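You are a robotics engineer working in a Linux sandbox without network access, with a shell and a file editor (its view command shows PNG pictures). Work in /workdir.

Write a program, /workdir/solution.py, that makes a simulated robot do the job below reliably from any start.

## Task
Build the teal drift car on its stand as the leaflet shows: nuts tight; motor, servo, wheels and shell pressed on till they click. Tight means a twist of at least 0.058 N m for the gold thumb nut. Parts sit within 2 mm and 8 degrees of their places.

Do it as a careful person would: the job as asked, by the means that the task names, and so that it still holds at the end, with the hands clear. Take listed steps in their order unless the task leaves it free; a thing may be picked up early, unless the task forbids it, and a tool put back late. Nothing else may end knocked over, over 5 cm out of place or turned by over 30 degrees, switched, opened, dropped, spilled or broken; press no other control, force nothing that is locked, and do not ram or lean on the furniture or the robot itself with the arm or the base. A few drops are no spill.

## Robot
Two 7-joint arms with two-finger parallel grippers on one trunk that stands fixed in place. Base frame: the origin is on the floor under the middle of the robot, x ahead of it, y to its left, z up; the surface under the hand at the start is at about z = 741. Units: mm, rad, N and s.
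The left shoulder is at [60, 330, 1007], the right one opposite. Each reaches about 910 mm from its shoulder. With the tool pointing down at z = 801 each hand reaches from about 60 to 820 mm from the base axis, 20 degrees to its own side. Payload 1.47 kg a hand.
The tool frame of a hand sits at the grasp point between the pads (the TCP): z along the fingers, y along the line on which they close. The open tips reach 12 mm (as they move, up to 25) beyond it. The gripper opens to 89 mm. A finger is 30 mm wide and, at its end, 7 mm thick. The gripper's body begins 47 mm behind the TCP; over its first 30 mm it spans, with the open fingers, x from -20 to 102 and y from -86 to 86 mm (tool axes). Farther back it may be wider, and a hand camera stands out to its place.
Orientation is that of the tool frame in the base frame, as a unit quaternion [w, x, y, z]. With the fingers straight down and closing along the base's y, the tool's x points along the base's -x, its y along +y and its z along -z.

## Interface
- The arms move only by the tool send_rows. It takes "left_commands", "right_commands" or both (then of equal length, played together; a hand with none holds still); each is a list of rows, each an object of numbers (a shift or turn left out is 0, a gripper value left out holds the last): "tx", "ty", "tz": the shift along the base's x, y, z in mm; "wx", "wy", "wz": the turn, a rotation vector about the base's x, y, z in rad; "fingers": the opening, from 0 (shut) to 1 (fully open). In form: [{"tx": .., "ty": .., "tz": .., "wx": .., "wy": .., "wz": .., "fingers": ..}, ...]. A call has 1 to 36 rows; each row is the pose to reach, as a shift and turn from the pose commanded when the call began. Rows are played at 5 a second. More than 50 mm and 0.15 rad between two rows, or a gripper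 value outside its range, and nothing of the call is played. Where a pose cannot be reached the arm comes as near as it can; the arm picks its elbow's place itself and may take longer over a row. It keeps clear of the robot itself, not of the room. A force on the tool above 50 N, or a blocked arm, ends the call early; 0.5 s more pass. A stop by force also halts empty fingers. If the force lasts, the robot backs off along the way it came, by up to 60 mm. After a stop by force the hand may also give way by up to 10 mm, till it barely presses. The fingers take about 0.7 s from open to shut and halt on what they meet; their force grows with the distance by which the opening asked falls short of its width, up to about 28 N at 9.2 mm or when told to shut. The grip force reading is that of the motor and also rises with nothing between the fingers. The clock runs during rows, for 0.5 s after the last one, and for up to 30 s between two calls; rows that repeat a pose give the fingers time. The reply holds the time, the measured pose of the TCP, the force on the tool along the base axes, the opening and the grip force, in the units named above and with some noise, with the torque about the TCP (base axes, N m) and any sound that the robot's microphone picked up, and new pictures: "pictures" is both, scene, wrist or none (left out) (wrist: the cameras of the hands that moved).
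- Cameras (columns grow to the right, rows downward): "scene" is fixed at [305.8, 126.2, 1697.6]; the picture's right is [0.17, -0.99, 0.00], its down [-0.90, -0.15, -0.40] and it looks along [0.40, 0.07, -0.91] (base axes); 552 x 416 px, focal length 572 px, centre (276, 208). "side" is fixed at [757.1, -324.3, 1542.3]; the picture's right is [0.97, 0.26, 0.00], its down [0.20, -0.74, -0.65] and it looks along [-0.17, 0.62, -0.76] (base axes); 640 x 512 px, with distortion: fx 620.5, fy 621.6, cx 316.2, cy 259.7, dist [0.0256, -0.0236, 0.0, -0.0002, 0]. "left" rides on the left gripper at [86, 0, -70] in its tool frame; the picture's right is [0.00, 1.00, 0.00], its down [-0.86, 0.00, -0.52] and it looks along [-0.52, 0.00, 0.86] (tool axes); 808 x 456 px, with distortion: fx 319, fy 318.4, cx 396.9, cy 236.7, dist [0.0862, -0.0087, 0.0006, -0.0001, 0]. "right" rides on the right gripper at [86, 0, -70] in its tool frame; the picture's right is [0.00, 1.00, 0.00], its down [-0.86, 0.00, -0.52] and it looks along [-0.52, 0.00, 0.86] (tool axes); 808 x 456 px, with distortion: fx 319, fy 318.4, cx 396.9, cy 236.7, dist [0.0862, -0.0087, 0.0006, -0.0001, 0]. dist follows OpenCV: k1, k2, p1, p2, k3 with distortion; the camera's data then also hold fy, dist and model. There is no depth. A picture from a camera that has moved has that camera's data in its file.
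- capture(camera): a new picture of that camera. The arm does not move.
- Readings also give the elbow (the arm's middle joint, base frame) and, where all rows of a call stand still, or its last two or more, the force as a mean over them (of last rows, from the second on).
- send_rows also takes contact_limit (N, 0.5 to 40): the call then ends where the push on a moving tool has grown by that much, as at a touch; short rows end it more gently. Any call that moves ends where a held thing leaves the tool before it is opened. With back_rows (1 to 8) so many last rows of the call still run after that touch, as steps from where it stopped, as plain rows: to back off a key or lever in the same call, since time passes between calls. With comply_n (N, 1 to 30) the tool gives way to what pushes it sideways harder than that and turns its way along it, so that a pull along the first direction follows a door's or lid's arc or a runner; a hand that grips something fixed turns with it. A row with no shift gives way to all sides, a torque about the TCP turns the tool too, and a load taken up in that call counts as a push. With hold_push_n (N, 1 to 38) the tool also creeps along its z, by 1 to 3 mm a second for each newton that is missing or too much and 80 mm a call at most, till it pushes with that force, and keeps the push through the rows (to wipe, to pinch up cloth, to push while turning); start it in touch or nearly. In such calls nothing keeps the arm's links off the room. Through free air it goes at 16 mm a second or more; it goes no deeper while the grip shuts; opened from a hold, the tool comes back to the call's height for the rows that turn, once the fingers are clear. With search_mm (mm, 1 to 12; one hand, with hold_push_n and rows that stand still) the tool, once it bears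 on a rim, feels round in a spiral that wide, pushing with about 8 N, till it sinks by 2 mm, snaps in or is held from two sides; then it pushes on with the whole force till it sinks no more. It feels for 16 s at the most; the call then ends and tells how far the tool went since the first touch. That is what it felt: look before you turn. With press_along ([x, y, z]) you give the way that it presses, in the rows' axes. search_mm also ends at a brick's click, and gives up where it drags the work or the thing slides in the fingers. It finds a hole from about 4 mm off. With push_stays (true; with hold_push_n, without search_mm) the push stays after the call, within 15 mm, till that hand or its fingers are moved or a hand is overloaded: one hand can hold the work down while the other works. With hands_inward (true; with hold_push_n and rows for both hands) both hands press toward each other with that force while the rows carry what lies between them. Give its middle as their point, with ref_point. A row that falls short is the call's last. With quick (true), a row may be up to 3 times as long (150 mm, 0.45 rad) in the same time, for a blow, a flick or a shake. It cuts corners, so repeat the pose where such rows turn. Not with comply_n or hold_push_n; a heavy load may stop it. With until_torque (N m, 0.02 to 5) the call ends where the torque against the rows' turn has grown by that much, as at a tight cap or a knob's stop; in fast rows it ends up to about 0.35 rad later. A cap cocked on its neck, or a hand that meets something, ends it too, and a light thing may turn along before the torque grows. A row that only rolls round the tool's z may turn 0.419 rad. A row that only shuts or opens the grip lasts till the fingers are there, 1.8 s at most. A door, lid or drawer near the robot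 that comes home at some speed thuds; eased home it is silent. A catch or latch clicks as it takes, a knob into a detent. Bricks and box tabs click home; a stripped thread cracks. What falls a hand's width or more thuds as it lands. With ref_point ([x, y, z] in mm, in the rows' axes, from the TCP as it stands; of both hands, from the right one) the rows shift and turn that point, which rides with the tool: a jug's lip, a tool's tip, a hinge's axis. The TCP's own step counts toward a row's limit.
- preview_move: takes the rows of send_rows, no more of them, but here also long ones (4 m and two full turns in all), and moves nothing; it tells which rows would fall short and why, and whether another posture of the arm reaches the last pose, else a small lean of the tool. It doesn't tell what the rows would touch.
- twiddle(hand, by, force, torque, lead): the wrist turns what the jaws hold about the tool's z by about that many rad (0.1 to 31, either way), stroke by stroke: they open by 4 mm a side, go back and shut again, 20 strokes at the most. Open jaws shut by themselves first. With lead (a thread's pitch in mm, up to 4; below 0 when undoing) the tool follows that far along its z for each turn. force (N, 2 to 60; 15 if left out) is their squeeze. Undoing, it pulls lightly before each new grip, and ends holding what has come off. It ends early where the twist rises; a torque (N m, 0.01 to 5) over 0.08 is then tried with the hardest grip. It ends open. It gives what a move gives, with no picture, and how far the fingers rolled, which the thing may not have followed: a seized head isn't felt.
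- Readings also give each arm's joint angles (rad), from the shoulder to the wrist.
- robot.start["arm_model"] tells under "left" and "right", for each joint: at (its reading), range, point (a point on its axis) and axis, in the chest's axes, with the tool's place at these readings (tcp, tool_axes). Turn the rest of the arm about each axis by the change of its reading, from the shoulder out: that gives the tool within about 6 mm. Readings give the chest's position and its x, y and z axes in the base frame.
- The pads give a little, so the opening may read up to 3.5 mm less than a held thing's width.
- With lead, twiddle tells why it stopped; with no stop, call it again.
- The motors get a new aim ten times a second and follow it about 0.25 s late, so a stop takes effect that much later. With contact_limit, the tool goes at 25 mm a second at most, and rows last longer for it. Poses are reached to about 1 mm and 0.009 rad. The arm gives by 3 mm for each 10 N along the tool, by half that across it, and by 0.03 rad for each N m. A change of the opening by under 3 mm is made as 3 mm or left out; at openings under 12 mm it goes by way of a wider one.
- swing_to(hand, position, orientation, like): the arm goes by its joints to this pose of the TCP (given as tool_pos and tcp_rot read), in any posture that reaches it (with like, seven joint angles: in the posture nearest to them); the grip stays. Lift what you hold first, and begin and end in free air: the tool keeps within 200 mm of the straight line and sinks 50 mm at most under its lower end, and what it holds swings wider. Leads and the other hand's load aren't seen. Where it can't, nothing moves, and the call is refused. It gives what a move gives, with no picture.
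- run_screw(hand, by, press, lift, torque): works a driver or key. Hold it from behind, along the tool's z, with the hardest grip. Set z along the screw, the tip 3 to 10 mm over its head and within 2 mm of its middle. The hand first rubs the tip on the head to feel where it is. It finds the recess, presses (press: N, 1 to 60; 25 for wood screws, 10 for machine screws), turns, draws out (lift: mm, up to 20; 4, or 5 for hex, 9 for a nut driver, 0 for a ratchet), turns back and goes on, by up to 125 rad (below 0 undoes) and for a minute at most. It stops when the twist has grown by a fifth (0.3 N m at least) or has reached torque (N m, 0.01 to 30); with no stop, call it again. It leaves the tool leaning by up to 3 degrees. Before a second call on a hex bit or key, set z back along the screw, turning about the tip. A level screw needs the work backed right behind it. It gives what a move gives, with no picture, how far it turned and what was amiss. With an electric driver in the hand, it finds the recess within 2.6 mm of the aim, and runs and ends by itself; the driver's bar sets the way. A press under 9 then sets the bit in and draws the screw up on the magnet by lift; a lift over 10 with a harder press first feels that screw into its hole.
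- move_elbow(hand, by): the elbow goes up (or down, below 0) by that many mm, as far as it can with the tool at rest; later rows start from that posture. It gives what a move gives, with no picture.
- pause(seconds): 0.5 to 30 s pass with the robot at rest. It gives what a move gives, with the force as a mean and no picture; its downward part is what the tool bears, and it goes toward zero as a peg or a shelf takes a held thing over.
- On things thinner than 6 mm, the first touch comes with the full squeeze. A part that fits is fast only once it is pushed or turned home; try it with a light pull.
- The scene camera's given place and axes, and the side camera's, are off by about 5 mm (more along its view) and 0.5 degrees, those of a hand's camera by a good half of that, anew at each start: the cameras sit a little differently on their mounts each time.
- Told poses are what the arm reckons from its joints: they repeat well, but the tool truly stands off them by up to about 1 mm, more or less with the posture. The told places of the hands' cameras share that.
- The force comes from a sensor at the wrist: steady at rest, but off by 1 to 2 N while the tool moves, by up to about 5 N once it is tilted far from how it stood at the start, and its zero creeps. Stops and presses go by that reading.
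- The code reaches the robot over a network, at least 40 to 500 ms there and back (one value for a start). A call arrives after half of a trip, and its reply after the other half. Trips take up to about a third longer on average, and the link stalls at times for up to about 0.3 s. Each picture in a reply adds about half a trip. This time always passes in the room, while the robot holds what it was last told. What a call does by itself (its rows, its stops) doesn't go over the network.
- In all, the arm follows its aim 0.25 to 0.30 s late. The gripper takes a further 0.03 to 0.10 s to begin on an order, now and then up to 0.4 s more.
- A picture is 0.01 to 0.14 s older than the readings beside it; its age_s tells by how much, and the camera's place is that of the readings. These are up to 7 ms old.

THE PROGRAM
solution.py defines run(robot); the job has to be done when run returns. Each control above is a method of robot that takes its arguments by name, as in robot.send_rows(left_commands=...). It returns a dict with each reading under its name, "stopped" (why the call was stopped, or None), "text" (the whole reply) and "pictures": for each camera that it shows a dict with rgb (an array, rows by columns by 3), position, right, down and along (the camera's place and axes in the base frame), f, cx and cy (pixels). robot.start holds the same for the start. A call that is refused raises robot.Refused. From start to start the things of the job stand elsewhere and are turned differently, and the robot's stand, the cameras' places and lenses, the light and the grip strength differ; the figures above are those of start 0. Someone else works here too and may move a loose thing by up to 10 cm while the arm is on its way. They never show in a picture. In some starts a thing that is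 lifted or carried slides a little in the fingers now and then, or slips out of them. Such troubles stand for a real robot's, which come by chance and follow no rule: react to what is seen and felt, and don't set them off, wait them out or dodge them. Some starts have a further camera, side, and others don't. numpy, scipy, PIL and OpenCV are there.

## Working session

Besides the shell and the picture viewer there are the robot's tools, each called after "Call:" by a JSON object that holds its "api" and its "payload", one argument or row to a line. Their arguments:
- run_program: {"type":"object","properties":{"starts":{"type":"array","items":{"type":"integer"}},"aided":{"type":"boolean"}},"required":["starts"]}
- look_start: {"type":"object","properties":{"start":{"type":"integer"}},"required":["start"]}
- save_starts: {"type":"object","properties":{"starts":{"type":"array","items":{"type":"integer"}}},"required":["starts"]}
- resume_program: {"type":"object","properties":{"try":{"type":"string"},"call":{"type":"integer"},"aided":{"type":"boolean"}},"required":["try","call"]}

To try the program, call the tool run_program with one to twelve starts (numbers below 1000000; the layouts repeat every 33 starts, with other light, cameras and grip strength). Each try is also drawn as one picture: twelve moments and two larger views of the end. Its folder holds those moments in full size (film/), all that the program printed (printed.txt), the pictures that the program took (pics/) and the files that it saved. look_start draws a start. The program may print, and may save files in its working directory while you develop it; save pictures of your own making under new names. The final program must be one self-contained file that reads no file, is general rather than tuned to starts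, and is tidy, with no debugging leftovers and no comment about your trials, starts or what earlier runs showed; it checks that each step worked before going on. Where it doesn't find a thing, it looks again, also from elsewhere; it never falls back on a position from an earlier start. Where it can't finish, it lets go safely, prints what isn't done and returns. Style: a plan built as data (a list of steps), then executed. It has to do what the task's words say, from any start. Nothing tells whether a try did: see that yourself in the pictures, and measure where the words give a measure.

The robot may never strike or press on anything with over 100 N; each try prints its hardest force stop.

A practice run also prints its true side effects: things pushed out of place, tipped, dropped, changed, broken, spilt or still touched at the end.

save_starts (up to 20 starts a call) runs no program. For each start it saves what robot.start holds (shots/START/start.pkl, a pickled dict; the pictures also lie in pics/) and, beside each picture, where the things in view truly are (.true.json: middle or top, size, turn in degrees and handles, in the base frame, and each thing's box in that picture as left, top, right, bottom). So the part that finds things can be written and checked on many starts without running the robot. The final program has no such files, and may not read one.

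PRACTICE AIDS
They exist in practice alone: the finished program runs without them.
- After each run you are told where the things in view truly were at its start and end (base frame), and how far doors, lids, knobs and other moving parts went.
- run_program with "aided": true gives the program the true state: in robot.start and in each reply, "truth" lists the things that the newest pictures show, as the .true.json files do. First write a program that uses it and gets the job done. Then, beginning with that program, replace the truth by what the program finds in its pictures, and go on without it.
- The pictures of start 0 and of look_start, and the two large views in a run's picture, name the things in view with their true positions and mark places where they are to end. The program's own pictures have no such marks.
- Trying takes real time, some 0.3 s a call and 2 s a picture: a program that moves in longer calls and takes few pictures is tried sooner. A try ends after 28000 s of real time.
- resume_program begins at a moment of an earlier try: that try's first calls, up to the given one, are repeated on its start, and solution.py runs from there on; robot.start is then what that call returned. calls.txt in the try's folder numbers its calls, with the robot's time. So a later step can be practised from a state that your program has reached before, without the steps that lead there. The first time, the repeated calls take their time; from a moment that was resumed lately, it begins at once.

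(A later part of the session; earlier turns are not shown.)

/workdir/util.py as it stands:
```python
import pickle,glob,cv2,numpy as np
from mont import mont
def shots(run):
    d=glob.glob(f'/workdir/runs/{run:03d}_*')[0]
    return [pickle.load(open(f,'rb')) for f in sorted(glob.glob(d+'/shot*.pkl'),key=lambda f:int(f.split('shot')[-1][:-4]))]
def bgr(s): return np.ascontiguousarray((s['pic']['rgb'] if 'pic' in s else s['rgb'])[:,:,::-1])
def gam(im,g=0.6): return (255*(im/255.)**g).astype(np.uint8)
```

```bash
cd /workdir && cat src/d_kit.py
```

```text
# ---------------------------------------------------------------- the kit

@dataclass
class Grip:
    """Two opposite faces of a part: the axis across them, where they lie on it, points spread over them,
    and how far beyond their middle the finger tips may reach."""
    axis: int
    span: tuple
    face: np.ndarray
    depths: tuple

    @property
    def width(self):
        return self.span[1] - self.span[0]


def flat_grip(axis, span, first, second, depths=(-1, 0, 1, 2, 3, 4.5, 6, 8)):
    """Faces that cover these ranges of the two axes after the grip's axis."""
    a, b = np.meshgrid(*(np.linspace(low, high, 17)[1::2] for low, high in (first, second)))
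    return Grip(axis, span, np.roll(np.c_[a.ravel(), b.ravel(), np.full(64, np.mean(span))], axis + 1, axis=1),
                depths)


@dataclass(eq=False)
class Kind:
    """A kind of part. Its frame has z up as it is to sit; the first grip is the one to fit it with."""
    name: str
    colour: str
    shape: Shape
    spans: list
    grips: list = ()
    spins: int = 1
    rests: tuple = ()

    def turns(self):
        """The turns about z that leave the part as it was."""
        return np.array([pose(turn=Z * 2 * np.pi * k / self.spins) for k in range(self.spins)])

    @property
    def middle(self):
        return (self.shape.corners.min(0) + self.shape.corners.max(0)) / 2


def brick(name, colour, half_x, half_y, height, radius, patches=()):
    xs, ys, zs = both(half_x), both(half_y), (0, height)
    grips = [flat_grip(0, xs, both(half_y - radius / 2), zs), flat_grip(1, ys, zs, both(half_x - radius))]
    return Kind(name, colour, Shape([slab(half_x, half_y, radius, zs, colour)], patches), [(xs, ys, zs)], grips, 2)


def arc(start, middle, stop):
    share = np.linspace(-1, 1, 7)[:-1, None]
    start, middle, stop = np.array([start, middle, stop], float)
    return middle + share * (stop - start) / 2 + share ** 2 * ((start + stop) / 2 - middle)


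def pane(front, side, rear, nose, tail):
    """A window across the shell, from three points of its right edge and the middles of its other two."""
    front, side, rear, mirror = np.array([front, side, rear, (1, -1, 1)], float)
    outline = [arc(front * mirror, nose, front), arc(front, side, rear), arc(rear, tail, rear * mirror),
               arc(rear * mirror, side * mirror, front * mirror)]
    return Patch(np.vstack(outline), unit(np.cross(rear - front, Y)), 'glass')


def shell_shape():
    def section(x, low, foot, top, high):
        return [(x, -foot, low), (x, foot, low), (x, top, high), (x, -top, high)]

    body = [(-76, 1, 25, 23, 14), (-62, 0, 28, 26, 22), (-31, 0, 29, 28, 27.5), (58, 0, 29, 27, 30), (76, 4, 27, 26, 30)]
    cabin = [(-30, 27, 27, 26, 27.5), (-2, 27, 28, 20, 40), (35, 27, 28, 20.5, 39.5), (56, 27, 27, 25, 30.4)]
    solids = [Solid(np.array([section(*a), section(*b)], float), 'teal')
              for run in (body, cabin) for a, b in zip(run, run[1:])]
    patches = [pane((-27.7, 26.2, 28.6), (-15, 23, 35), (-2.2, 20.2, 40.8), (-32.4, 0, 30.2), (-3.9, 0, 42.2)),
               pane((35.1, 20.9, 40.3), (45.6, 23.4, 36), (56.1, 25.8, 31.1), (35.9, 0, 41.7), (57.2, 0, 32.7)),
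               Patch(slab(5, 27.2, 3.1, [32.5], 'black').ends[0] + 71.2 * X, Z, 'black')]
    return Shape([], patches, solids, 1.5)


def chassis_solids():
    solids = [block(both(72.4), both(14.9), (0, FLOOR), 'black')]
    for x, half_x, half_y in ((-32.07, 6, 12), (-5.6, 7.9, 22), (12.9, 8, 13.5), (62.47, 8, 12.5)):
        for s in (-1, 1):
            solids += [block((x + s * half_x, x + s * (half_x + 1.1)), both(half_y + 1.1), (FLOOR, 5.3), 'black'),
                       block((x - half_x, x + half_x), (s * half_y, s * (half_y + 1.1)), (FLOOR, 5.3), 'black')]
    solids += [block(xs, both(8.9), (FLOOR, 14.9), 'blue') for xs in ((-52.05, -38.6), (39.4, 52.4))]
    solids += [rod((x, 0, 0), 2.7, (14.9, 24.6), 'black') for x in POSTS]
    for x in STUDS:
        solids += [rod((x, 0, 0), 3.27, (FLOOR, SHOULDER), 'blue'), rod((x, 0, 0), 2, (SHOULDER, 22.6), 'metal')]
    for s in (-1, 1):
        solids += [block((-72.4, -61.5), (s * 14.9, s * 16.9), (0, FLOOR), 'black'),
                   block((-17.2, 21.35), (s * 14.9, s * 25), (0, FLOOR), 'black'),
                   block((-21.1, 25.1), (s * 25.5, s * 29), (-4, 3.3), 'metal'),
                   rod((-67.55, s * 10, 0), 1.5, (FLOOR, 12.2), 'metal')]
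        for x in AXLES:
            solids += [block((x - 2.3, x + 2.3), (s * 16.2, s * 19), (2.6, 14.8), 'blue'),
                       rod((x, 0, AXLE_Z), 3.8, (s * 19, s * 21.5), 'metal', 1),
                       rod((x, 0, AXLE_Z), 1.35, (s * 21.5, s * 26.8), 'metal', 1)]
    return solids + [rod((53.2, 0, 9.25), 7.1, (-15, -13), 'metal', 1)]


def spans_of(solids):
    return [tuple(zip(solid.ends.min((0, 1)), solid.ends.max((0, 1)))) for solid in solids]


FLOOR, SHOULDER, AXLE_Z = 1.86, 13.57, 9.38
POSTS, STUDS, AXLES = (-46.04, 49.44), (-19.06, 27.42), (-46.03, 44.97)
SPRINGS = [((x - 7, x + 3), both(16), (2, 16)) for x in AXLES]
STAND = [(both(56), both(35), (-55, -49)), (both(25), both(25), (-55, 0))]
CHASSIS = Kind('chassis', 'blue', Shape(chassis_solids(), spacing=1.5), spans_of(chassis_solids()) + SPRINGS + STAND)

MOTOR = Kind('motor', 'orange',
             Shape([block(both(11.83), both(7.38), (0, 3.84), 'black'), rod((0, 0, 8.83), 7.02, both(11.41), 'orange', 0),
                    rod((0, 0, 8.83), 2.74, (13.94, 16.23), 'gold', 0)]),
             [(both(11.8), both(7.4), (0, 15.9)), ((11.8, 16.2), both(2.8), (6, 11.6))],
             [flat_grip(0, (-11.41, 16.23), both(2.3), (6.5, 11.1)), flat_grip(1, both(7.2), (1, 9.5), both(11))])
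SERVO = Kind('servo', 'blue',
             Shape([block(both(11.28), both(5.19), (0, 12.47), 'blue'), rod((5.79, 0, 0), 4.38, (12.83, 14.27), 'white')]),
             [(both(11.3), both(5.3), (0, 14.3))],
             [flat_grip(0, both(11.3), both(5), (0, 12.4)), flat_grip(1, both(5.3), (0, 12.4), both(11))])
CONTROLLER = brick('speed controller', 'green', 12.7, 7.05, 10.85, 0.9)
BATTERY = brick('battery', 'yellow', 21.35, 7.2, 10.3, 1.3)
BUMPER = brick('bumper', 'pink', 20.95, 4.96, 9.76, 3.4, [disc((x, 0, 9.77), 1.89, Z, 'black') for x in both(10)])
DECK = Kind('top deck', 'red',
            Shape([slab(28.08, 8.02, 4, (0, 1.6), 'red')], [disc((x, 0, 1.61), 2.2, Z, 'black') for x in both(23.15)]),
            [(both(28), both(8), (0, 1.6))], [flat_grip(1, both(8), (0, 1.6), both(14), (0.9, 1.3, 1.7))], 2)
NUT = Kind('nut', 'gold', Shape([rod((0, 0, 0), 6.42, (2, 11.77), 'gold')], [disc((0, 0, 11.78), 1.93, Z, 'black')],
                                [rod((0, 0, 0), 4, (0, 2), 'gold')]),
           [(both(6.4), both(4.5), (0, 11.8)), (both(4.5), both(6.4), (0, 11.8))],
           [flat_grip(0, both(6.4), both(2), (2, 11.8))], 24)
WHEEL = Kind('wheel', 'black', Shape([rod((0, 0, 0), 12.5, both(4.5), 'black')]),
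             [(both(12.5), both(6), both(4.5)), (both(6), both(12.5), both(4.5)), (both(10), both(10), both(4.5))],
             [flat_grip(0, both(12.5), both(2.5), both(4))], 24)
SHELL = Kind('shell', 'teal', shell_shape(), [(both(78), both(30), (0, 32)), ((-25, 55), both(25), (32, 43))],
             [flat_grip(1, both(29.5), (8, 26), both(16), (4, 7, 10, 13))])
RACK = Kind('rack', 'tan', Shape([block(both(44), both(15), (0, 3), 'tan')]), [(both(44), both(15), (0, 3)), (both(38), both(7.5), (3, 9))])
REST = Kind('rest', 'tan', Shape([slab(21.4, 14.9, 2, (0, 3.3), 'tan')] + [block((s * 15, s * 18.6), both(12.9), (3.3, 11.05), 'tan') for s in (-1, 1)]),
            [(both(21.4), both(14.9), (0, 3.3))] + [((s * 15, s * 18.6), both(12.9), (3.3, 11.05)) for s in (-1, 1)])
```

```bash
cd /workdir && cat src/e_arm.py
```

```text
# ---------------------------------------------------------------- boxes and the robot's own shape

class Boxes:
    """Oriented boxes, made from (x, y, z) ranges in a frame."""

    def __init__(self, spans=(), frame=np.eye(4)):
        spans = np.array(spans, float).reshape(-1, 3, 2)
        self.centres, self.halves = apply(frame, spans.mean(2)), np.ptp(spans, axis=2) / 2
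        self.axes = np.broadcast_to(frame[:3, :3], (len(spans), 3, 3))

    def __add__(self, other):
        total = Boxes()
        for name in ('centres', 'halves', 'axes'):
            setattr(total, name, np.concatenate([getattr(self, name), getattr(other, name)]))
        return total

    def distance(self, points):
        """From each point to each box."""
        beyond = abs(np.einsum('...mc,mck->...mk', points[..., None, :] - self.centres, self.axes)) - self.halves
        return np.linalg.norm(np.maximum(beyond, 0), axis=-1) + np.minimum(beyond.max(-1), 0)

    def clearance(self, spans, frames, most=20):
        """The least gap to boxes with these ranges in each of the frames, by separating axes."""
        own = Boxes(spans)
        centres = np.einsum('nck,hk->nhc', frames[:, :3, :3], own.centres) + frames[:, None, :3, 3]
        close = self.distance(centres) - np.linalg.norm(own.halves, axis=1)[:, None] < most
        frame, mine, other = np.nonzero(close)
        turn = frames[frame, :3, :3].transpose(0, 2, 1)
        theirs = (turn @ self.axes[other]).transpose(0, 2, 1)
        offset = turn @ (self.centres[other] - centres[frame, mine])[..., None]
        crossed = np.cross(np.eye(3)[:, None], theirs[:, None]).reshape(-1, 9, 3)
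        crossed = np.where(abs(crossed).max(2, keepdims=True) > 1e-3, unit(crossed), X)
        ways = np.concatenate([np.broadcast_to(np.eye(3), theirs.shape), theirs, crossed], 1)
        gaps = (abs(ways @ offset) - abs(ways) @ own.halves[mine, :, None]
                - abs(ways @ theirs.transpose(0, 2, 1)) @ self.halves[other, :, None])
        least = np.full(len(frames), float(most))
        np.minimum.at(least, frame, gaps.max((1, 2), initial=-np.inf))
        return least


WIDEST = 88.8
STRAIGHT = 0.62
CAMERA = pose((86, 0, -70), np.array([Y, (-0.856, 0, -0.517), (-0.517, 0, 0.856)]).T)
LINKS = [(1, (0, 0, 0), (0, 75, 0), 55), (1, (0, 80, 20), (0, 80, 110), 50), (1, (0, 80, 110), (0, 0, 190), 50),
         (2, (0, 0, 190), (52, 0, 293), 52), (3, (52, 0, 293), (52, 75, 293), 50), (3, (52, 75, 293), (0, 75, 370), 48),
         (3, (0, 75, 370), (-25, 0, 400), 48), (4, (-25, 0, 400), (-25, 0, 480), 45),
         (4, (-25, 0, 480), (-25, 68, 570), 32), (4, (-25, 62, 570), (-25, 62, 645), 36),
         (5, (-25, 0, 635), (-101, 0, 635), 50), (6, (-101, 0, 610), (-101, 0, 730), 42)]


def tip_depth(width):
    """How far the finger tips reach beyond the TCP at that opening."""
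    return np.sqrt(55 ** 2 - (width / 2 - 8.93) ** 2) - 29.74


def pad_spans(narrow, wide):
    """The room that the pads take as they move between two openings, in the tool's frame."""
    depths = tip_depth(np.linspace(narrow, wide, 5))
    tip, root, inner, outer = depths.max(), depths.min() - 39, narrow / 2, wide / 2
    layers = [(15, outer + 6.5, tip - 2.5), (12.5, outer + 6.5, tip), (8.5, outer + 11.5, tip - 7.5)]
    return [(both(x), (s * inner, s * y), (root, z)) for x, y, z in layers for s in (-1, 1)]


def hand_spans(narrow, wide):
    """The same for the whole hand; all but the pads are given some mm to spare."""
    tip = tip_depth(np.linspace(narrow, wide, 5)).max()
    levers = [(both(x), (s * (narrow / 2 - 1), s * (wide / 2 + y)), (-90, tip - z))
              for x, y, z in ((16, 21, 39), (16, 34, 47), (10, 52, 57)) for s in (-1, 1)]
    return pad_spans(narrow, wide) + levers + [
        (both(26), both(53), (-80, -44)), (both(36), both(53), (-160, -80)), ((-59, 0), both(20), (-125, -75)),
        ((0, 80), both(10), (-130, -82)), ((64, 107), both(19), (-102, -59))]


class Kinematics:
    """An arm's joints as screws, taken back to the posture in which all of them read zero."""

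    def __init__(self, model, chest):
        self.limits = np.array(model['range'], float)
        self.set_screws(unit(np.array(model['axis'], float)), np.array(model['point'], float) + chest)
        back = self.links(-np.array([model['at']], float))[0]
        self.tool = back[6] @ pose(np.array(model['tcp']) + chest, orthonormal(np.array(model['tool_axes']).T))
        self.set_screws((back[:, :3, :3] @ self.axes[..., None])[..., 0],
                        np.array([apply(frame, point) for frame, point in zip(back, self.points)]))
        self.shoulder = self.points[1]
        mirror = np.array([1, np.sign(self.shoulder[1]), 1])
        balls = [(link - 1, *(self.shoulder + mirror * point), 1, radius)
                 for link, start, stop, radius in LINKS for point in np.linspace(start, stop, 4)]
        self.balls = np.array(balls)

    def set_screws(self, axes, points):
        self.axes, self.points, self.screws = axes, points, np.zeros((7, 4, 4))
        self.screws[:, :3, :3] = np.cross(np.eye(3), axes[:, None])
        self.screws[:, :3, 3] = np.cross(points, axes)

    def links(self, joints):
        """How each link has moved from the zero posture, for each row of joint angles."""
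        angles = joints[..., None, None]
        moves = np.eye(4) + np.sin(angles) * self.screws + (1 - np.cos(angles)) * (self.screws @ self.screws)
        for k in range(1, 7):
            moves[:, k] = moves[:, k - 1] @ moves[:, k]
        return moves

    def forward(self, joints):
        """The tool's poses and Jacobians."""
        links = self.links(joints)
        tools = links[:, 6] @ self.tool
        axes = (links[..., :3, :3] @ self.axes[..., None])[..., 0]
        points = (links[..., :3, :3] @ self.points[..., None])[..., 0] + links[..., :3, 3]
        return tools, np.concatenate([np.cross(axes, tools[:, None, :3, 3] - points), axes], 2).transpose(0, 2, 1)

    def seeds(self, goals, swivel):
        """Postures to start the search from: elbow up, the tool down and turned like the goal."""
        side, away = self.axes[0, 2], goals[:, :3, 3] - self.shoulder
        joints = np.tile([0, 0.5, swivel, 1.5, 0, 1.1, 0], (len(goals), 1))
        joints[:, 0] = np.sign(side) * heading(away.T) - 0.7 * swivel
        relative = self.forward(joints)[0][:, :3, :3].transpose(0, 2, 1) @ goals[:, :3, :3]
        roll = np.arctan2(relative[:, 1, 0] - relative[:, 0, 1], relative[:, 0, 0] + relative[:, 1, 1])
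        joints[:, 6] = roll * np.sign(self.axes[6] @ self.tool[:3, 2])
        return joints

    def solve(self, goals, joints, rounds=12):
        """Postures for the goals that keep the third joint of the given ones, and which of them get there."""
        joints, free = np.array(joints, float), [0, 1, 3, 4, 5, 6]
        for _ in range(rounds):
            tools, slopes = self.forward(joints)
            slopes = slopes[:, :, free] / np.repeat([300, 1], 3)[:, None]
            errors = np.c_[(goals[:, :3, 3] - tools[:, :3, 3]) / 300,
                           Rotation.from_matrix(goals[:, :3, :3] @ tools[:, :3, :3].transpose(0, 2, 1)).as_rotvec()]
            across, size = slopes.transpose(0, 2, 1), (errors ** 2).sum(1)
            step = np.linalg.solve(across @ slopes + (1e-4 + 0.1 * size[:, None, None]) * np.eye(6),
                                   across @ errors[..., None])[..., 0]
            joints[:, free] += step / np.maximum(1, abs(step).max(1, keepdims=True) / 0.5)
            joints = np.clip(joints, self.limits[:, 0] + 0.1, self.limits[:, 1] - 0.1)
            joints[:, 3] = np.maximum(joints[:, 3], STRAIGHT)
        return joints, size < 1e-6

    def clearance(self, joints, boxes):
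        """The least gap between the arm's links and the boxes, for each posture."""
        centres = self.links(joints)[:, self.balls[:, 0].astype(int), :3] @ self.balls[:, 1:5, None]
        return (boxes.distance(centres[..., 0]).min(2) - self.balls[:, 5]).min(1)


# ---------------------------------------------------------------- moving an arm

STIFFNESS = np.array([1000, 1000, 700, 700, 400, 400, 400]) * 1e3


class Arm:
    """One arm: where it was sent (`aim`), where it is (`tool`), and what it feels."""

    def __init__(self, robot, hand):
        self.robot, self.hand = robot, hand
        self.model = Kinematics(robot.start['arm_model'][hand], np.round(robot.start['chest position']))
        self.mount, self.calibrated = np.eye(4), False
        self.zero, self.sounds = np.zeros(3), ''
        self.note(robot.start)
        self.aim, self.opening = self.tool, WIDEST

    def note(self, reply):
        def read(name):
            return np.array(reply[f'{self.hand}_{name}'], float)

        self.tool = pose(read('tool_pos'), Rotation.from_quat(np.roll(read('tcp_rot'), -1)).as_matrix())
        self.joints, self.width = read('joint angles'), float(read('gripper_width'))
        self.raw_force, self.torque = read('wrist_force'), read('ft_torque')
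        self.stopped, self.text = reply.get('stopped'), reply.get('text', '')

    @property
    def force(self):
        return self.raw_force - self.zero

    def tare(self):
        self.zero = self.raw_force

    def follow(self, path, openings=None, **options):
        """Sends the tool through these poses, one a row. Returns whether it got to the end."""
        rows = [dict(zip(('tx', 'ty', 'tz', 'wx', 'wy', 'wz'), np.r_[
            target[:3, 3] - self.aim[:3, 3], rotvec(target[:3, :3] @ self.aim[:3, :3].T)].tolist())) for target in path]
        for row, opening in zip(rows, openings or ()):
            self.opening = float(np.clip(opening, 0, WIDEST))
            row['fingers'] = self.opening / WIDEST
        self.note(self.robot.send_rows(**{f'{self.hand}_commands': rows}, **options))
        self.aim = self.tool if self.stopped else path[-1]
        return not self.stopped

    def line(self, start, stop, speed):
        """The poses of a straight move at that many mm a second."""
        shift, turn = stop[:3, 3] - start[:3, 3], rotvec(stop[:3, :3] @ start[:3, :3].T)
        count = int(np.ceil(max(np.linalg.norm(shift) * 5 / speed, np.linalg.norm(turn) / 0.12, 1)))
        return [pose(start[:3, 3] + shift * k / count, rot(turn * k / count) @ start[:3, :3])
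                for k in range(1, count + 1)]

    def move(self, *goals, speed=100, **options):
        path = [self.aim]
        for goal in goals:
            path += self.line(path[-1], goal, speed)
        path = path[1:] + path[-1:]
        return all(self.follow(path[k:k + 36], **options) for k in range(0, len(path), 36))

    def grip(self, opening):
        self.follow([self.aim] * 2, [opening] * 2)

    def swing(self, goal, joints):
        quaternion = np.roll(Rotation.from_matrix(goal[:3, :3]).as_quat(), 1)
        self.note(self.robot.swing_to(hand=self.hand, position=goal[:3, 3].tolist(), orientation=quaternion.tolist(),
                                      like=joints.tolist()))
        self.aim = self.tool if self.stopped else goal
        return not self.stopped

    def braced(self, frame, force):
        """The pose to aim for so that the tool stays at `frame` while it pushes with that force."""
        slopes = self.model.forward(self.joints[None])[1][0]
        give = slopes @ (slopes[:3].T @ force / STIFFNESS)
        return pose(frame[:3, 3] + give[:3], rot(give[3:]) @ frame[:3, :3])

    def look(self):
        """A picture from the hand's camera, with the fingers as screens."""
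        view = View(self.robot.capture(camera=self.hand)['pictures'][self.hand], self.mount)
        fingers = [block(*span, 'black') for span in hand_spans(self.width, self.width)[:10]]
        view.screens, view.tool = [(Shape(fingers, spacing=50), self.tool)], self.tool
        return view
```

```bash
cd /workdir && cat src/f_plan.py; cat sim.py; cat L.py; cat build.sh
```

```text
# ---------------------------------------------------------------- the workplace

FINGERS_DOWN = np.diag([1.0, -1, -1])
HOVER = 45


@dataclass(eq=False)
class Thing:
    """Something that was seen; `held` is its pose in the tool's frame while a hand has it."""
    kind: Kind
    frame: np.ndarray
    views: list = field(default_factory=list)
    held: np.ndarray = None
    fitted: bool = False

    @property
    def middle(self):
        return apply(self.frame, self.kind.middle)

    def boxes(self):
        return Boxes(self.kind.spans, self.frame)


class Room:
    """The stand with what is round it, and the things on the table."""
    MAT = ((-165, 185), both(340))
    STAND_HEIGHT = 55

    def __init__(self, car):
        self.car, self.level, self.things = car, car[2, 3] - self.STAND_HEIGHT, []

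    def furniture(self):
        """The table, the wall, the leaflets that lean back behind the mat, and the next workplace."""
        corner = pose((*self.car[:2, 3], self.level))
        flat = [(both(900), both(1500), (-100, 0)), (both(900), (355, 500), (0, 1200)),
                ((-250, 205), (-1500, -355), (0, 50)), ((70, 170), (-450, -365), (0, 175))]
        leaning = [((0, 150), span, (0, 350)) for span in (both(190), (-900, -330))]
        return Boxes(flat, corner) + Boxes(leaning, corner @ pose((205, 0, -2), Y * 38 * DEG))

    def obstacles(self, without=None):
        others = [thing.boxes() for thing in self.things if thing is not without and thing.held is None]
        return sum(others, self.furniture() + Boxes(CHASSIS.spans, self.car))

    def mat_margin(self, place):
        """How far inside the mat's edge a place is."""
        return min(min(at - low, high - at) for at, (low, high) in zip(place - self.car[:3, 3], self.MAT))

    def surface(self, place):
        return self.level - 2 * (self.mat_margin(place) < 0)


# ---------------------------------------------------------------- grasps and ways

@dataclass
class Stance:
    """An arm at a thing: the thing's pose, the tool's pose in the thing's frame, the tool's path from there
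    to where it hovers, and the posture at that hover."""
    arm: Arm
    frame: np.ndarray
    grasp: np.ndarray
    path: np.ndarray
    joints: np.ndarray
    cost: float
    grip: Grip = None
    opening: float = WIDEST


def grasps(kind, grip, pitches, offsets):
    """Tool poses on a grip, in the part's frame, and what each costs for the part of the faces that it misses."""
    across, middle = np.eye(3)[grip.axis], grip.face.mean(0)
    poses, costs = [], []
    for side, pitch in itertools.product((1, -1) if kind.spins == 1 else (1,), pitches):
        along = rot(across * pitch * DEG) @ -Z
        axes = np.array([np.cross(side * across, along), side * across, along]).T
        face = (grip.face - middle) @ axes
        for offset, depth in itertools.product(offsets, grip.depths):
            inside = np.c_[15 - abs(face[:, 0] - offset), depth - face[:, 2]]
            share = np.mean(np.clip(inside.min(1) + 0.5, 0, 1) * np.clip((inside.sum(1) - 1) / 2, 0, 1))
            if share > 0.3:
                poses.append(pose(middle + axes @ [offset, 0, depth - tip_depth(grip.width)], axes))
                costs.append(3 * (1 - share) + 0.05 * abs(offset))
    return np.array(poses), np.array(costs)


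def hand_costs(obstacles, spans, passed, least):
    """What it costs to bring the hand through each row of poses: infinite where it has less room than `least`."""
    gaps = np.full(len(passed), 4.0)
    for k in range(passed.shape[1]):
        index = np.flatnonzero(gaps > least)
        gaps[index] = np.minimum(gaps[index], obstacles.clearance(spans, passed[index, k], 4))
    return np.where(gaps > least, 1.6 * (1 - (gaps - least) / (4 - least)) ** 3, np.inf)


def arm_costs(arm, room, tools, hovers):
    """What it costs the arm to be at each tool pose and its hover, and its posture at the hover."""
    costs, postures, furniture = np.full(len(tools), np.inf), np.zeros((len(tools), 7)), room.furniture()
    in_reach = np.ones(len(tools), bool)
    for swivel in (0, -0.4, 0.4, -0.8, 0.8, -1.2):
        index = np.flatnonzero(in_reach & (costs > abs(swivel) + 0.2))
        if not len(index):
            break
        down, there = arm.model.solve(tools[index], arm.model.seeds(tools[index], swivel))
        up, above = arm.model.solve(hovers[index], down, 6)
        gap = np.minimum(arm.model.clearance(down, furniture), arm.model.clearance(up, furniture))
        bend = np.minimum(down[:, 3], up[:, 3])
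        cost = (abs(swivel) + np.clip(1 - (gap - 14) / 10, 0, 1) + 4 * np.maximum(abs(down[:, 6]) - 2.7, 0)
                + 3 * np.maximum(0.85 - bend, 0))
        better = there & above & (gap > 14) & (cost < costs[index])
        costs[index[better]], postures[index[better]], in_reach[index] = cost[better], up[better], bend > STRAIGHT
    return costs, postures


def stances(arm, room, thing, frames, grasp_poses, costs, spans, way=None, window=0.5):
    """The stances for a thing at one of these poses and in one of these grasps, down to `window` behind the best.

    `way` holds the shifts by which the thing leaves a seat; without it the thing is on the table.
    """
    tools = (frames[None] @ grasp_poses[:, None]).reshape(-1, 4, 4)
    tilt = np.arccos(np.clip(-tools[:, 2, 2], -1, 1))
    totals = np.repeat(costs, len(frames)) + np.where(tilt < 95 * DEG, 1.2 * tilt + 1.5 * tilt ** 2, np.inf)
    order, obstacles, found = np.argsort(totals)[:np.isfinite(totals).sum()], room.obstacles(thing), []
    for index in np.split(order, range(300, len(order), 300)):
        if not len(index) or totals[index[0]] > min([stance.cost for stance in found], default=np.inf) + window:
            break
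        passed = np.repeat(tools[index, None], 4 if way is None else len(way) + 1, 1)
        back = unit(Z * 0.3 - tools[index, None, :3, 2])
        passed[:, 1:, :3, 3] += Z * 12 + back * [[0], [16], [HOVER - 12]] if way is None else way
        totals[index] += hand_costs(obstacles, spans, passed, 0.8 if way is None else 0.3)
        index, passed = index[np.isfinite(totals[index])], passed[np.isfinite(totals[index])]
        extra, postures = arm_costs(arm, room, passed[:, 0], passed[:, -1])
        found += [Stance(arm, frames[k % len(frames)], grasp_poses[k // len(frames)], path, joints, totals[k] + more)
                  for k, path, joints, more in zip(index, passed, postures, extra) if np.isfinite(more)]
    return sorted(found, key=lambda stance: stance.cost)


def cheapest_grasps(found):
    """The different grasps among these stances, each with its least cost."""
    best = {}
    for stance in found:
        best.setdefault(stance.grasp.tobytes(), stance)
    return np.array([s.grasp for s in best.values()]).reshape(-1, 4, 4), np.array([s.cost for s in best.values()])


def route(arm, room, goal, joints, load=None):
    """Poses and postures to swing through so that the arm, the hand and its load keep clear."""
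    obstacles, furniture = room.obstacles(), room.furniture()
    spans = hand_spans(min(arm.width, arm.opening), max(arm.width, arm.opening))

    def gaps(postures):
        tools = arm.model.forward(postures)[0]
        gap = obstacles.clearance(spans, tools)
        if load is not None:
            gap = np.minimum(gap, obstacles.clearance(load.kind.spans, tools @ load.held))
        return np.minimum(gap, 1.5 * arm.model.clearance(postures, furniture))

    def raised(frame, posture):
        inward = unit((arm.model.shoulder - frame[:3, 3]) * [1, 1, 0])
        frames = [shifted(frame, by) for by in (50 * Z + 10 * inward, 120 * Z + 40 * inward)]
        high = pose((480, 0.55 * arm.model.shoulder[1], room.level + 250), frame[:3, :3])
        frames = np.array(frames + [high, pose(high[:3, 3], FINGERS_DOWN)])
        postures, there = arm.model.solve(frames, np.vstack([[posture] * 3, arm.model.seeds(frames[3:], 0)]), 25)
        return list(zip(frames[there], postures[there]))

    nodes = [(arm.tool, arm.joints), (goal, joints)]
    nodes += raised(*nodes[0]) + raised(*nodes[1])
    margins = np.minimum(gaps(np.array([posture for _, posture in nodes])) - 2, 16)
    queue, done = [(0, [0])], set()
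    while queue:
        length, path = heapq.heappop(queue)
        here = path[-1]
        if here in done:
            continue
        if len(path) > 1:
            postures = np.linspace(nodes[path[-2]][1], nodes[here][1], 25)
            tools = arm.model.forward(postures)[0][:, :3, 3]
            allowed = [margins[end] + 0.3 * np.linalg.norm(tools - nodes[end][0][:3, 3], axis=1) for end in (0, 1)]
            if (gaps(postures) < np.minimum(np.minimum(*allowed), 16)).any():
                continue
        if here == 1:
            return [nodes[k] for k in path[1:]]
        done.add(here)
        for k in set(range(len(nodes))) - done:
            heapq.heappush(queue, (length + 0.5 + abs(nodes[k][1] - nodes[here][1]).max(), path + [k]))
    raise Trouble('no clear way for the arm')


@dataclass
class Seat:
    """Where a part goes, in the car's frame: the way out of it, how far out the part first meets it,
    the grasps to consider, and how far short of it the fingers may let go."""
    kind: Kind
    frame: np.ndarray
    entry: float
    out: np.ndarray = field(default_factory=lambda: Z)
    pitches: tuple = tuple(range(-50, 51, 10))
    offsets: tuple = (0, -3, 3, -6, 6, -9, 9)
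    short: float = 0

    def way(self, car):
        """The shifts by which the part comes off, the last one to where it hovers."""
        clear = self.out * (self.entry + 2.5)
        lift = Z * (22 if self.out[2] else 34)
        return np.array([clear / 2, clear, clear + lift / 2, clear + lift]) @ car[:3, :3].T


def seat_stances(arm, room, thing, seat, grasp_poses, costs, width, window=0.5):
    frames = room.car @ shifted(seat.frame, seat.out * seat.short) @ thing.kind.turns()
    return stances(arm, room, thing, frames, grasp_poses, costs, hand_spans(width, width + 5), seat.way(room.car), window)


def take_stances(arm, room, thing, grip, grasp_poses, costs, window=0.5):
    """The ways to take a thing where it lies by one of these grasps, best first."""
    found = []
    for spare, penalty in ((12, 0), (6, 0.7)):
        opening = min(grip.width + spare, WIDEST)
        options = stances(arm, room, thing, thing.frame @ thing.kind.turns(), grasp_poses, costs + penalty,
                          hand_spans(grip.width, opening), window=window)
        found += [replace(stance, grip=grip, opening=opening) for stance in options]
    return sorted(found, key=lambda stance: stance.cost)


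def fitting_grasps(arm, room, thing, seat):
    """The grasps with which the part can be put on its seat, and their costs."""
    grip = thing.kind.grips[0]
    poses, costs = grasps(thing.kind, grip, seat.pitches, seat.offsets)
    return cheapest_grasps(seat_stances(arm, room, thing, seat, poses, costs, grip.width, 2.5))


def free_spots(room, thing):
    """Places in front of the stand with much room round them, best first."""
    spots = np.array([(x, y, 0) for x in range(430, 660, 15) for y in range(-190, 190, 15)], float)
    spots += [0, room.car[1, 3], room.level + 25]
    size = np.linalg.norm(np.ptp(thing.kind.shape.corners, axis=0)[:2]) / 2
    others = sum([other.boxes() for other in room.things if other is not thing], Boxes(CHASSIS.spans, room.car))
    gaps = others.distance(spots).min(1) - size
    margins = np.array([room.mat_margin(spot) for spot in spots])
    costs = (np.maximum(70 - gaps, 0) / 12 + 0.5 * (margins < 0) + 3 * (abs(margins) < size + 6)
             + np.linalg.norm(spots[:, :2] - thing.middle[:2], axis=1) / 400)
    chosen = []
    for k in np.argsort(costs):
        if gaps[k] > 15 and all(np.linalg.norm(spots[k] - spot) > 60 for spot, _ in chosen):
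            chosen.append((spots[k], costs[k]))
    return [(np.array([*spot[:2], room.surface(spot)]), cost) for spot, cost in chosen[:6]]


def laid(kind, rest, place, yaw):
    """The pose of a thing that lies in that way with its middle over the place."""
    turn = rot(Z * yaw) @ rest
    return pose(place - (turn @ kind.middle) * [1, 1, 0] - Z * (kind.shape.corners @ turn[2]).min(), turn)


def relocations(arms, room, thing, rest):
    """Pairs of stances to take a thing where it lies and to lay it on a free spot in that way, best first."""
    spots, pairs = free_spots(room, thing), []
    frames = np.array([laid(thing.kind, rest, place, yaw * DEG) for place, _ in spots for yaw in range(0, 360, 45)])
    for arm, grip in itertools.product(arms, thing.kind.grips):
        poses, costs = grasps(thing.kind, grip, range(-180, 180, 10), (0, -5, 5, -10, 10))
        penalty = (not arm.calibrated) + 0.3 * (arm is not arms[0])
        takes = take_stances(arm, room, thing, grip, poses, costs + penalty, 1.5)
        for take in takes[:40:4]:
            if pairs and take.cost > min(pair[0] for pair in pairs):
                break
            for (_, cost), there in zip(spots, np.split(frames, len(spots))):
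                lays = stances(arm, room, thing, there, take.grasp[None], np.array([cost]),
                               hand_spans(grip.width, take.opening))
                turned = [0.25 * gap(take.frame, lay.frame)[1] for lay in lays]
                pairs += [(take.cost + lay.cost + turn, take, lay) for lay, turn in zip(lays, turned)]
    return [pair[1:] for pair in sorted(pairs, key=lambda pair: pair[0])]
exec(open('L.py').read())
import json
def truth_things(T):
    K={'controller':CONTROLLER,'battery':BATTERY,'bumper':BUMPER,'deck':DECK,'motor':MOTOR,'servo':SERVO,'nut':NUT,'rack':RACK,'kit wheel':WHEEL,'shell':SHELL}
    out=[];car=None
    for t in T:
        c=np.array(t['centre'],float); yaw=t['yaw']*DEG; z=t['foot_top_z'][0]
        if 'chassis' in t['name']: car=pose((c[0],c[1],z)); continue
        k=next((v for n,v in K.items() if n in t['name']),None)
        if k is None or k is RACK or 'start' in t['name'] or 'rest' in t['name']: continue
        if k in (DECK,SHELL,RACK): yaw+=np.pi/2
        f=pose((c[0],c[1],z),Z*yaw)
        if k is MOTOR: f=f@pose((-2.2,0,0))
        if k is WHEEL: f=pose(c,rot(Z*yaw)@rot(-X*np.pi/2))
        out.append(Thing(k,f))
        if k is DECK: out.append(Thing(REST,shifted(f,-11.05*Z)))
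    for sg in (1,-1):
        w=[t for t in out if t.kind is WHEEL and t.frame[1,2]*sg>0]
        if len(w)==2: out.append(Thing(RACK,pose((w[0].frame[:3,3]+w[1].frame[:3,3])/2-16*Z,Z*heading(w[0].frame[:3,0]))))
    return car,out
def all_truth(s):
    T=[]
    for f in _g.glob(f'/workdir/shots/{s}/pics/*.true.json'):
        for t in json.load(open(f))['things']:
            if not any(u['centre']==t['centre'] for u in T): T.append(t)
    return T
CARS={9:(655,125),17:(655,125),18:(655,175),21:(655,125),22:(655,125),24:(655,125),27:(655,125),31:(655,175)}
def setup(s):
    st=pickle.load(open(f'/workdir/shots/{s}/start.pkl','rb'))
    class R: start=st
    car,th=truth_things(all_truth(s))
    if car is None: car=pose((*CARS[s%33],797))
    room=Room(car); room.things=th
    return room,Arm(R,'left'),Arm(R,'right')
def spot(x,y=0,z=FLOOR,yaw=-90): return pose((x,y,z),Z*yaw*DEG)
SEATS=[Seat(MOTOR,spot(62.47),3.5),Seat(SERVO,spot(-32.07),3.5),Seat(CONTROLLER,spot(12.9),3.5),Seat(BATTERY,spot(-5.6),3.5),Seat(BUMPER,spot(-67.55),11),
 Seat(DECK,spot(np.mean(STUDS),0,SHOULDER,0),10,offsets=(0,),short=1.2)]+[Seat(NUT,spot(x,0,15.2),8.2,pitches=(0,),offsets=(0,)) for x in STUDS]+\
 [Seat(WHEEL,pose((x,s*26,AXLE_Z),-s*X*np.pi/2),6,s*Y,tuple(range(-130,131,10)),(0,-4,4,-8,8,-10,10)) for s in (1,-1) for x in AXLES]+[Seat(SHELL,spot(-.6,0,9.5,0),8,offsets=(0,-8,8))]
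def describe(arm,take,thing,seat,room):
    g=take.grasp; grip=take.grip; loc=(grip.face.mean(0)-g[:3,3])@g[:3,:3]
    st=seat_stances(arm,room,thing,seat,g[None],np.zeros(1),grip.width)[0]
    til=lambda T:np.degrees(np.arccos(-T[2,2]))
    return f"cost {take.cost:.1f} off {-loc[0]:.0f} depth {tip_depth(grip.width)-loc[2]:.1f} open {take.opening-grip.width:.0f} | pick tilt {til(take.path[0]):.0f} q3 {take.joints[2]:.1f} | seat tilt {til(st.path[0]):.0f} cam {heading(st.path[0][:3,0])/DEG:.0f} c {st.cost:.1f} q4 {st.joints[3]:.2f}"
if __name__=='__main__':
  for s in map(int,sys.argv[1:]):
    room,L,Rr=setup(s); print('start',s,room.car[:3,3])
    for seat in SEATS:
        t0=time.time(); c=[t for t in room.things if t.kind is seat.kind and not t.fitted]
        if seat.kind is WHEEL: c=[t for t in c if t.frame[1,2]*seat.out[1]>0]
        if not c: print('  missing',seat.kind.name); continue
        th=c[0]; P,C=fitting_grasps(L,room,th,seat)
        tk=take_stances(L,room,th,seat.kind.grips[0],P,C) if len(P) else []
        print(' ',seat.kind.name[:7].ljust(7),th.frame[:2,3].round(),len(P),f'{C[0]:.1f}' if len(P) else '',describe(L,tk[0],th,seat,room) if tk else 'NONE',f'{time.time()-t0:.1f}s')
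        if not tk or tk[0].cost>C[0]+2.5:
            t0=time.time(); L.calibrated=True; pr=relocations([L,Rr],room,th,np.eye(3)) if th.kind is not WHEEL else []
            if pr:
                a,b=pr[0]; print('       relocate',a.arm.hand,'grip',a.grip.axis,f'cost {a.cost:.1f} tilt {np.degrees(np.arccos(-a.path[0][2,2])):.0f} q3 {a.joints[2]:.1f} to',b.frame[:3,3].round(),f'{b.cost:.1f} {time.time()-t0:.1f}s')
            else: print('       NO RELOCATION',f'{time.time()-t0:.1f}s')
        th.frame=room.car@seat.frame; th.fitted=True
import glob as _g, time, pickle, sys
for _f in sorted(_g.glob('/workdir/src/*.py')): exec(compile(open(_f).read(),_f,'exec'))
from util import shots, bgr, gam, mont
np.set_printoptions(precision=2,suppress=True,linewidth=200)
#!/bin/bash
# build.sh [dev files...] -> solution.py
cd /workdir; cat src/*.py "$@" > solution.py
```

```bash
cd /workdir && cat lib0.py | head -80; cat util.py mont.py; ls runs runs/008*/ | head -60; cat runs/008*/calls.txt | head -20; ls v | head -100; cat v/p1.txt v/p2.txt | grep -c start; ps aux | grep sim.py | head
```

```text
import numpy as np, pickle, cv2, time
from scipy.spatial.transform import Rotation as Rot
np.set_printoptions(precision=2,suppress=True,linewidth=200)
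DOWN=np.array([[-1,0,0],[0,1,0],[0,0,-1.]])
FAR=np.array([[1,0,0],[0,-1,0],[0,0,-1.]])
def q2R(q): return Rot.from_quat([q[1],q[2],q[3],q[0]]).as_matrix()
def R2q(R): q=Rot.from_matrix(R).as_quat(); return [float(q[3]),float(q[0]),float(q[1]),float(q[2])]
def rz(a): return Rot.from_euler('z',a,degrees=True).as_matrix()
def ry(a): return Rot.from_euler('y',a,degrees=True).as_matrix()
def rx(a): return Rot.from_euler('x',a,degrees=True).as_matrix()
def skew(a): return np.array([[0,-a[2],a[1]],[a[2],0,-a[0]],[-a[1],a[0],0.]])
def logR(R): return cv2.Rodrigues(R)[0].ravel()
def expR(w): return cv2.Rodrigues(np.asarray(w,float))[0]
class Kin:
    def __init__(s,m,chest):
        s.a=np.array(m['axis'],float); s.a/=np.linalg.norm(s.a,axis=1)[:,None]
        s.p=np.array(m['point'],float)+chest; s.at=np.array(m['at']); s.lim=np.array(m['range'])
        s.tcp=np.array(m['tcp'])+chest; s.R=expR(logR(np.array(m['tool_axes']).T)); 
        U,_,V=np.linalg.svd(np.array(m['tool_axes']).T); s.R=U@V
    def fk(s,q):
        R=np.eye(3);t=np.zeros(3);A=np.empty((7,3));P=np.empty((7,3))
        for i in range(7):
            A[i]=R@s.a[i];P[i]=R@s.p[i]+t
            R=R@expR(s.a[i]*(q[i]-s.at[i])); t=P[i]-R@s.p[i]
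        return R@s.tcp+t,R@s.R,A,P
    def ik(s,p,R,q,ref=None,it=60):
        q=np.array(q,float)
        for k in range(it):
            P,Rk,A,O=s.fk(q)
            e=np.r_[(p-P)/300,Rot.from_matrix(R@Rk.T).as_rotvec()]
            J=np.vstack([np.cross(A,P-O).T/300,A.T])
            Ji=J.T@np.linalg.inv(J@J.T+(1e-4+0.05*e@e)*np.eye(6))
            d=Ji@e
            if ref is not None and k<it-10:
                g=np.zeros(7); g[2]=-q[2]
                d+=0.5*(g-Ji@J@g)
            q=np.clip(q+d*min(1,0.4/max(1e-9,abs(d).max())),s.lim[:,0]+.05,s.lim[:,1]-.05)
        P,Rk,_,_=s.fk(q)
        return q,np.linalg.norm(p-P)+300*np.linalg.norm(Rot.from_matrix(R@Rk.T).as_rotvec())
CAM=np.array([86,0,-70.])
_a=np.array([-0.5172,0,0.8559]);_a/=np.linalg.norm(_a)
RC=np.array([[0,1,0],np.cross(_a,[0,1,0]),_a]).T   # camera axes in tool frame (right, down, along)
def look_pose(c,target,right):
    a=np.array(target,float)-c; a/=np.linalg.norm(a); r=np.array(right,float); r-=a*(r@a); r/=np.linalg.norm(r)
    R=np.array([r,np.cross(a,r),a]).T@RC.T
    return np.array(c)-R@CAM,R
class B:
    def __init__(s,robot):
        s.r=robot; s.last=robot.start; s.n=0; s.log=[]
        if 'arm_model' in robot.start:
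            s.K={h:Kin(robot.start['arm_model'][h],np.array([0,0,1007.])) for h in ('left','right')}
    def pose(s,h): return np.array(s.last[h+'_tool_pos'],float), q2R(s.last[h+'_tcp_rot'])
    def best(s,h,p,R):
        sg=-1 if h=='left' else 1; best=None
        az=np.arctan2(p[1]+sg*330,p[0]-60)
        for j7 in (0,-2,2):
          for j5 in (0,-1.2,1.2):
            q,e=s.K[h].ik(np.array(p,float),R,[sg*az,0.3,0,1.5,j5,1.3,j7],ref=1)
            c=e+abs(q[2])*.1+abs(q[4])*.05+0.01*abs(q[6])
            if best is None or c<best[0]: best=(c,q,e)
        return best[1],best[2]
    def swing(s,h,p,R):
        q,e=s.best(h,p,R)
        try: s.last=s.r.swing_to(hand=h,position=[float(x) for x in p],orientation=R2q(R),like=[float(x) for x in q])
        except s.r.Refused as ex: print('REFUSED',h,p,q,e,ex); return False
        print('swing',h,np.round(p),'want',q,round(e,2),'got',s.last[h+'_joint angles'],s.pose(h)[0]-p)
        return True
    def go(s,h,p,R,f=None,hold=1,step=45,**kw):
        p0,R0=s.pose(h); d=np.array(p,float)-p0; w=Rot.from_matrix(R@R0.T).as_rotvec()
        n=int(max(1,np.ceil(np.linalg.norm(d)/step),np.ceil(np.linalg.norm(w)/0.14)))
        rows=[]
        for k in list(range(1,n+1))+[n]*hold:
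            r=dict(zip(['tx','ty','tz','wx','wy','wz'],[float(x) for x in np.r_[d,w]*k/n]))
            if f is not None: r['fingers']=f
            rows.append(r)
        s.last=s.r.send_rows(**{h+'_commands':rows},**kw)
        p1,R1=s.pose(h)
        print('go',h,np.round(p),'err',np.round(p1-p,1),round(np.linalg.norm(Rot.from_matrix(R@R1.T).as_rotvec()),3),s.last['stopped'],s.last[h+'_joint angles'],s.last[h+'_wrist_force'],s.last[h+'_gripper_width'])
        return s.last
    def shot(s,h,tag=''):
import pickle,glob,cv2,numpy as np
from mont import mont
def shots(run):
    d=glob.glob(f'/workdir/runs/{run:03d}_*')[0]
    return [pickle.load(open(f,'rb')) for f in sorted(glob.glob(d+'/shot*.pkl'),key=lambda f:int(f.split('shot')[-1][:-4]))]
def bgr(s): return np.ascontiguousarray((s['pic']['rgb'] if 'pic' in s else s['rgb'])[:,:,::-1])
def gam(im,g=0.6): return (255*(im/255.)**g).astype(np.uint8)
import sys, cv2, numpy as np
def mont(files, cols, out, scale=1.0, labels=None):
    ims=[cv2.imread(f) if isinstance(f,str) else f for f in files]
    ims=[cv2.resize(i,None,fx=scale,fy=scale,interpolation=cv2.INTER_AREA if scale<1 else cv2.INTER_CUBIC) for i in ims]
    h=max(i.shape[0] for i in ims); w=max(i.shape[1] for i in ims)
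    rows=(len(ims)+cols-1)//cols
    M=np.zeros((rows*h,cols*w,3),np.uint8)
    for k,i in enumerate(ims):
        r,c=divmod(k,cols); M[r*h:r*h+i.shape[0],c*w:c*w+i.shape[1]]=i
        if labels: cv2.putText(M,str(labels[k]),(c*w+4,r*h+16),0,0.55,(0,255,255),1,cv2.LINE_AA)
    cv2.imwrite(out,M)
runs:
003_start0
004_start1
005_start9
006_start9
007_start27
008_start9

runs/008_start9/:
calls.txt
film
film.png
pics
printed.txt
shot01.pkl
shot02.pkl
shot03.pkl
shot04.pkl
shot05.pkl
shot06.pkl
shot07.pkl
shot08.pkl
shot09.pkl
shot10.pkl
shot11.pkl
shot12.pkl
shot13.pkl
shot14.pkl
shot15.pkl
shot16.pkl
shot17.pkl
shot18.pkl
solution.py
1 3.8 s swing_to
2 8.3 s swing_to
3 10.3 s send_rows
4 10.5 s capture
5 12.1 s send_rows
6 15.8 s send_rows
7 19.6 s send_rows
8 19.8 s capture
9 21.1 s send_rows
10 22.4 s send_rows
11 23.7 s send_rows
12 25.3 s send_rows
13 29.1 s send_rows
14 29.2 s capture
15 30.5 s send_rows
16 32.0 s send_rows
17 34.9 s swing_to
18 38.6 s swing_to
19 38.8 s capture
20 40.8 s swing_to
m.png
m2.png
p1.txt
p2.txt
22
agent     2574  0.0  0.0   4320  2648 ?        S    07:19   0:00 grep sim.py
```

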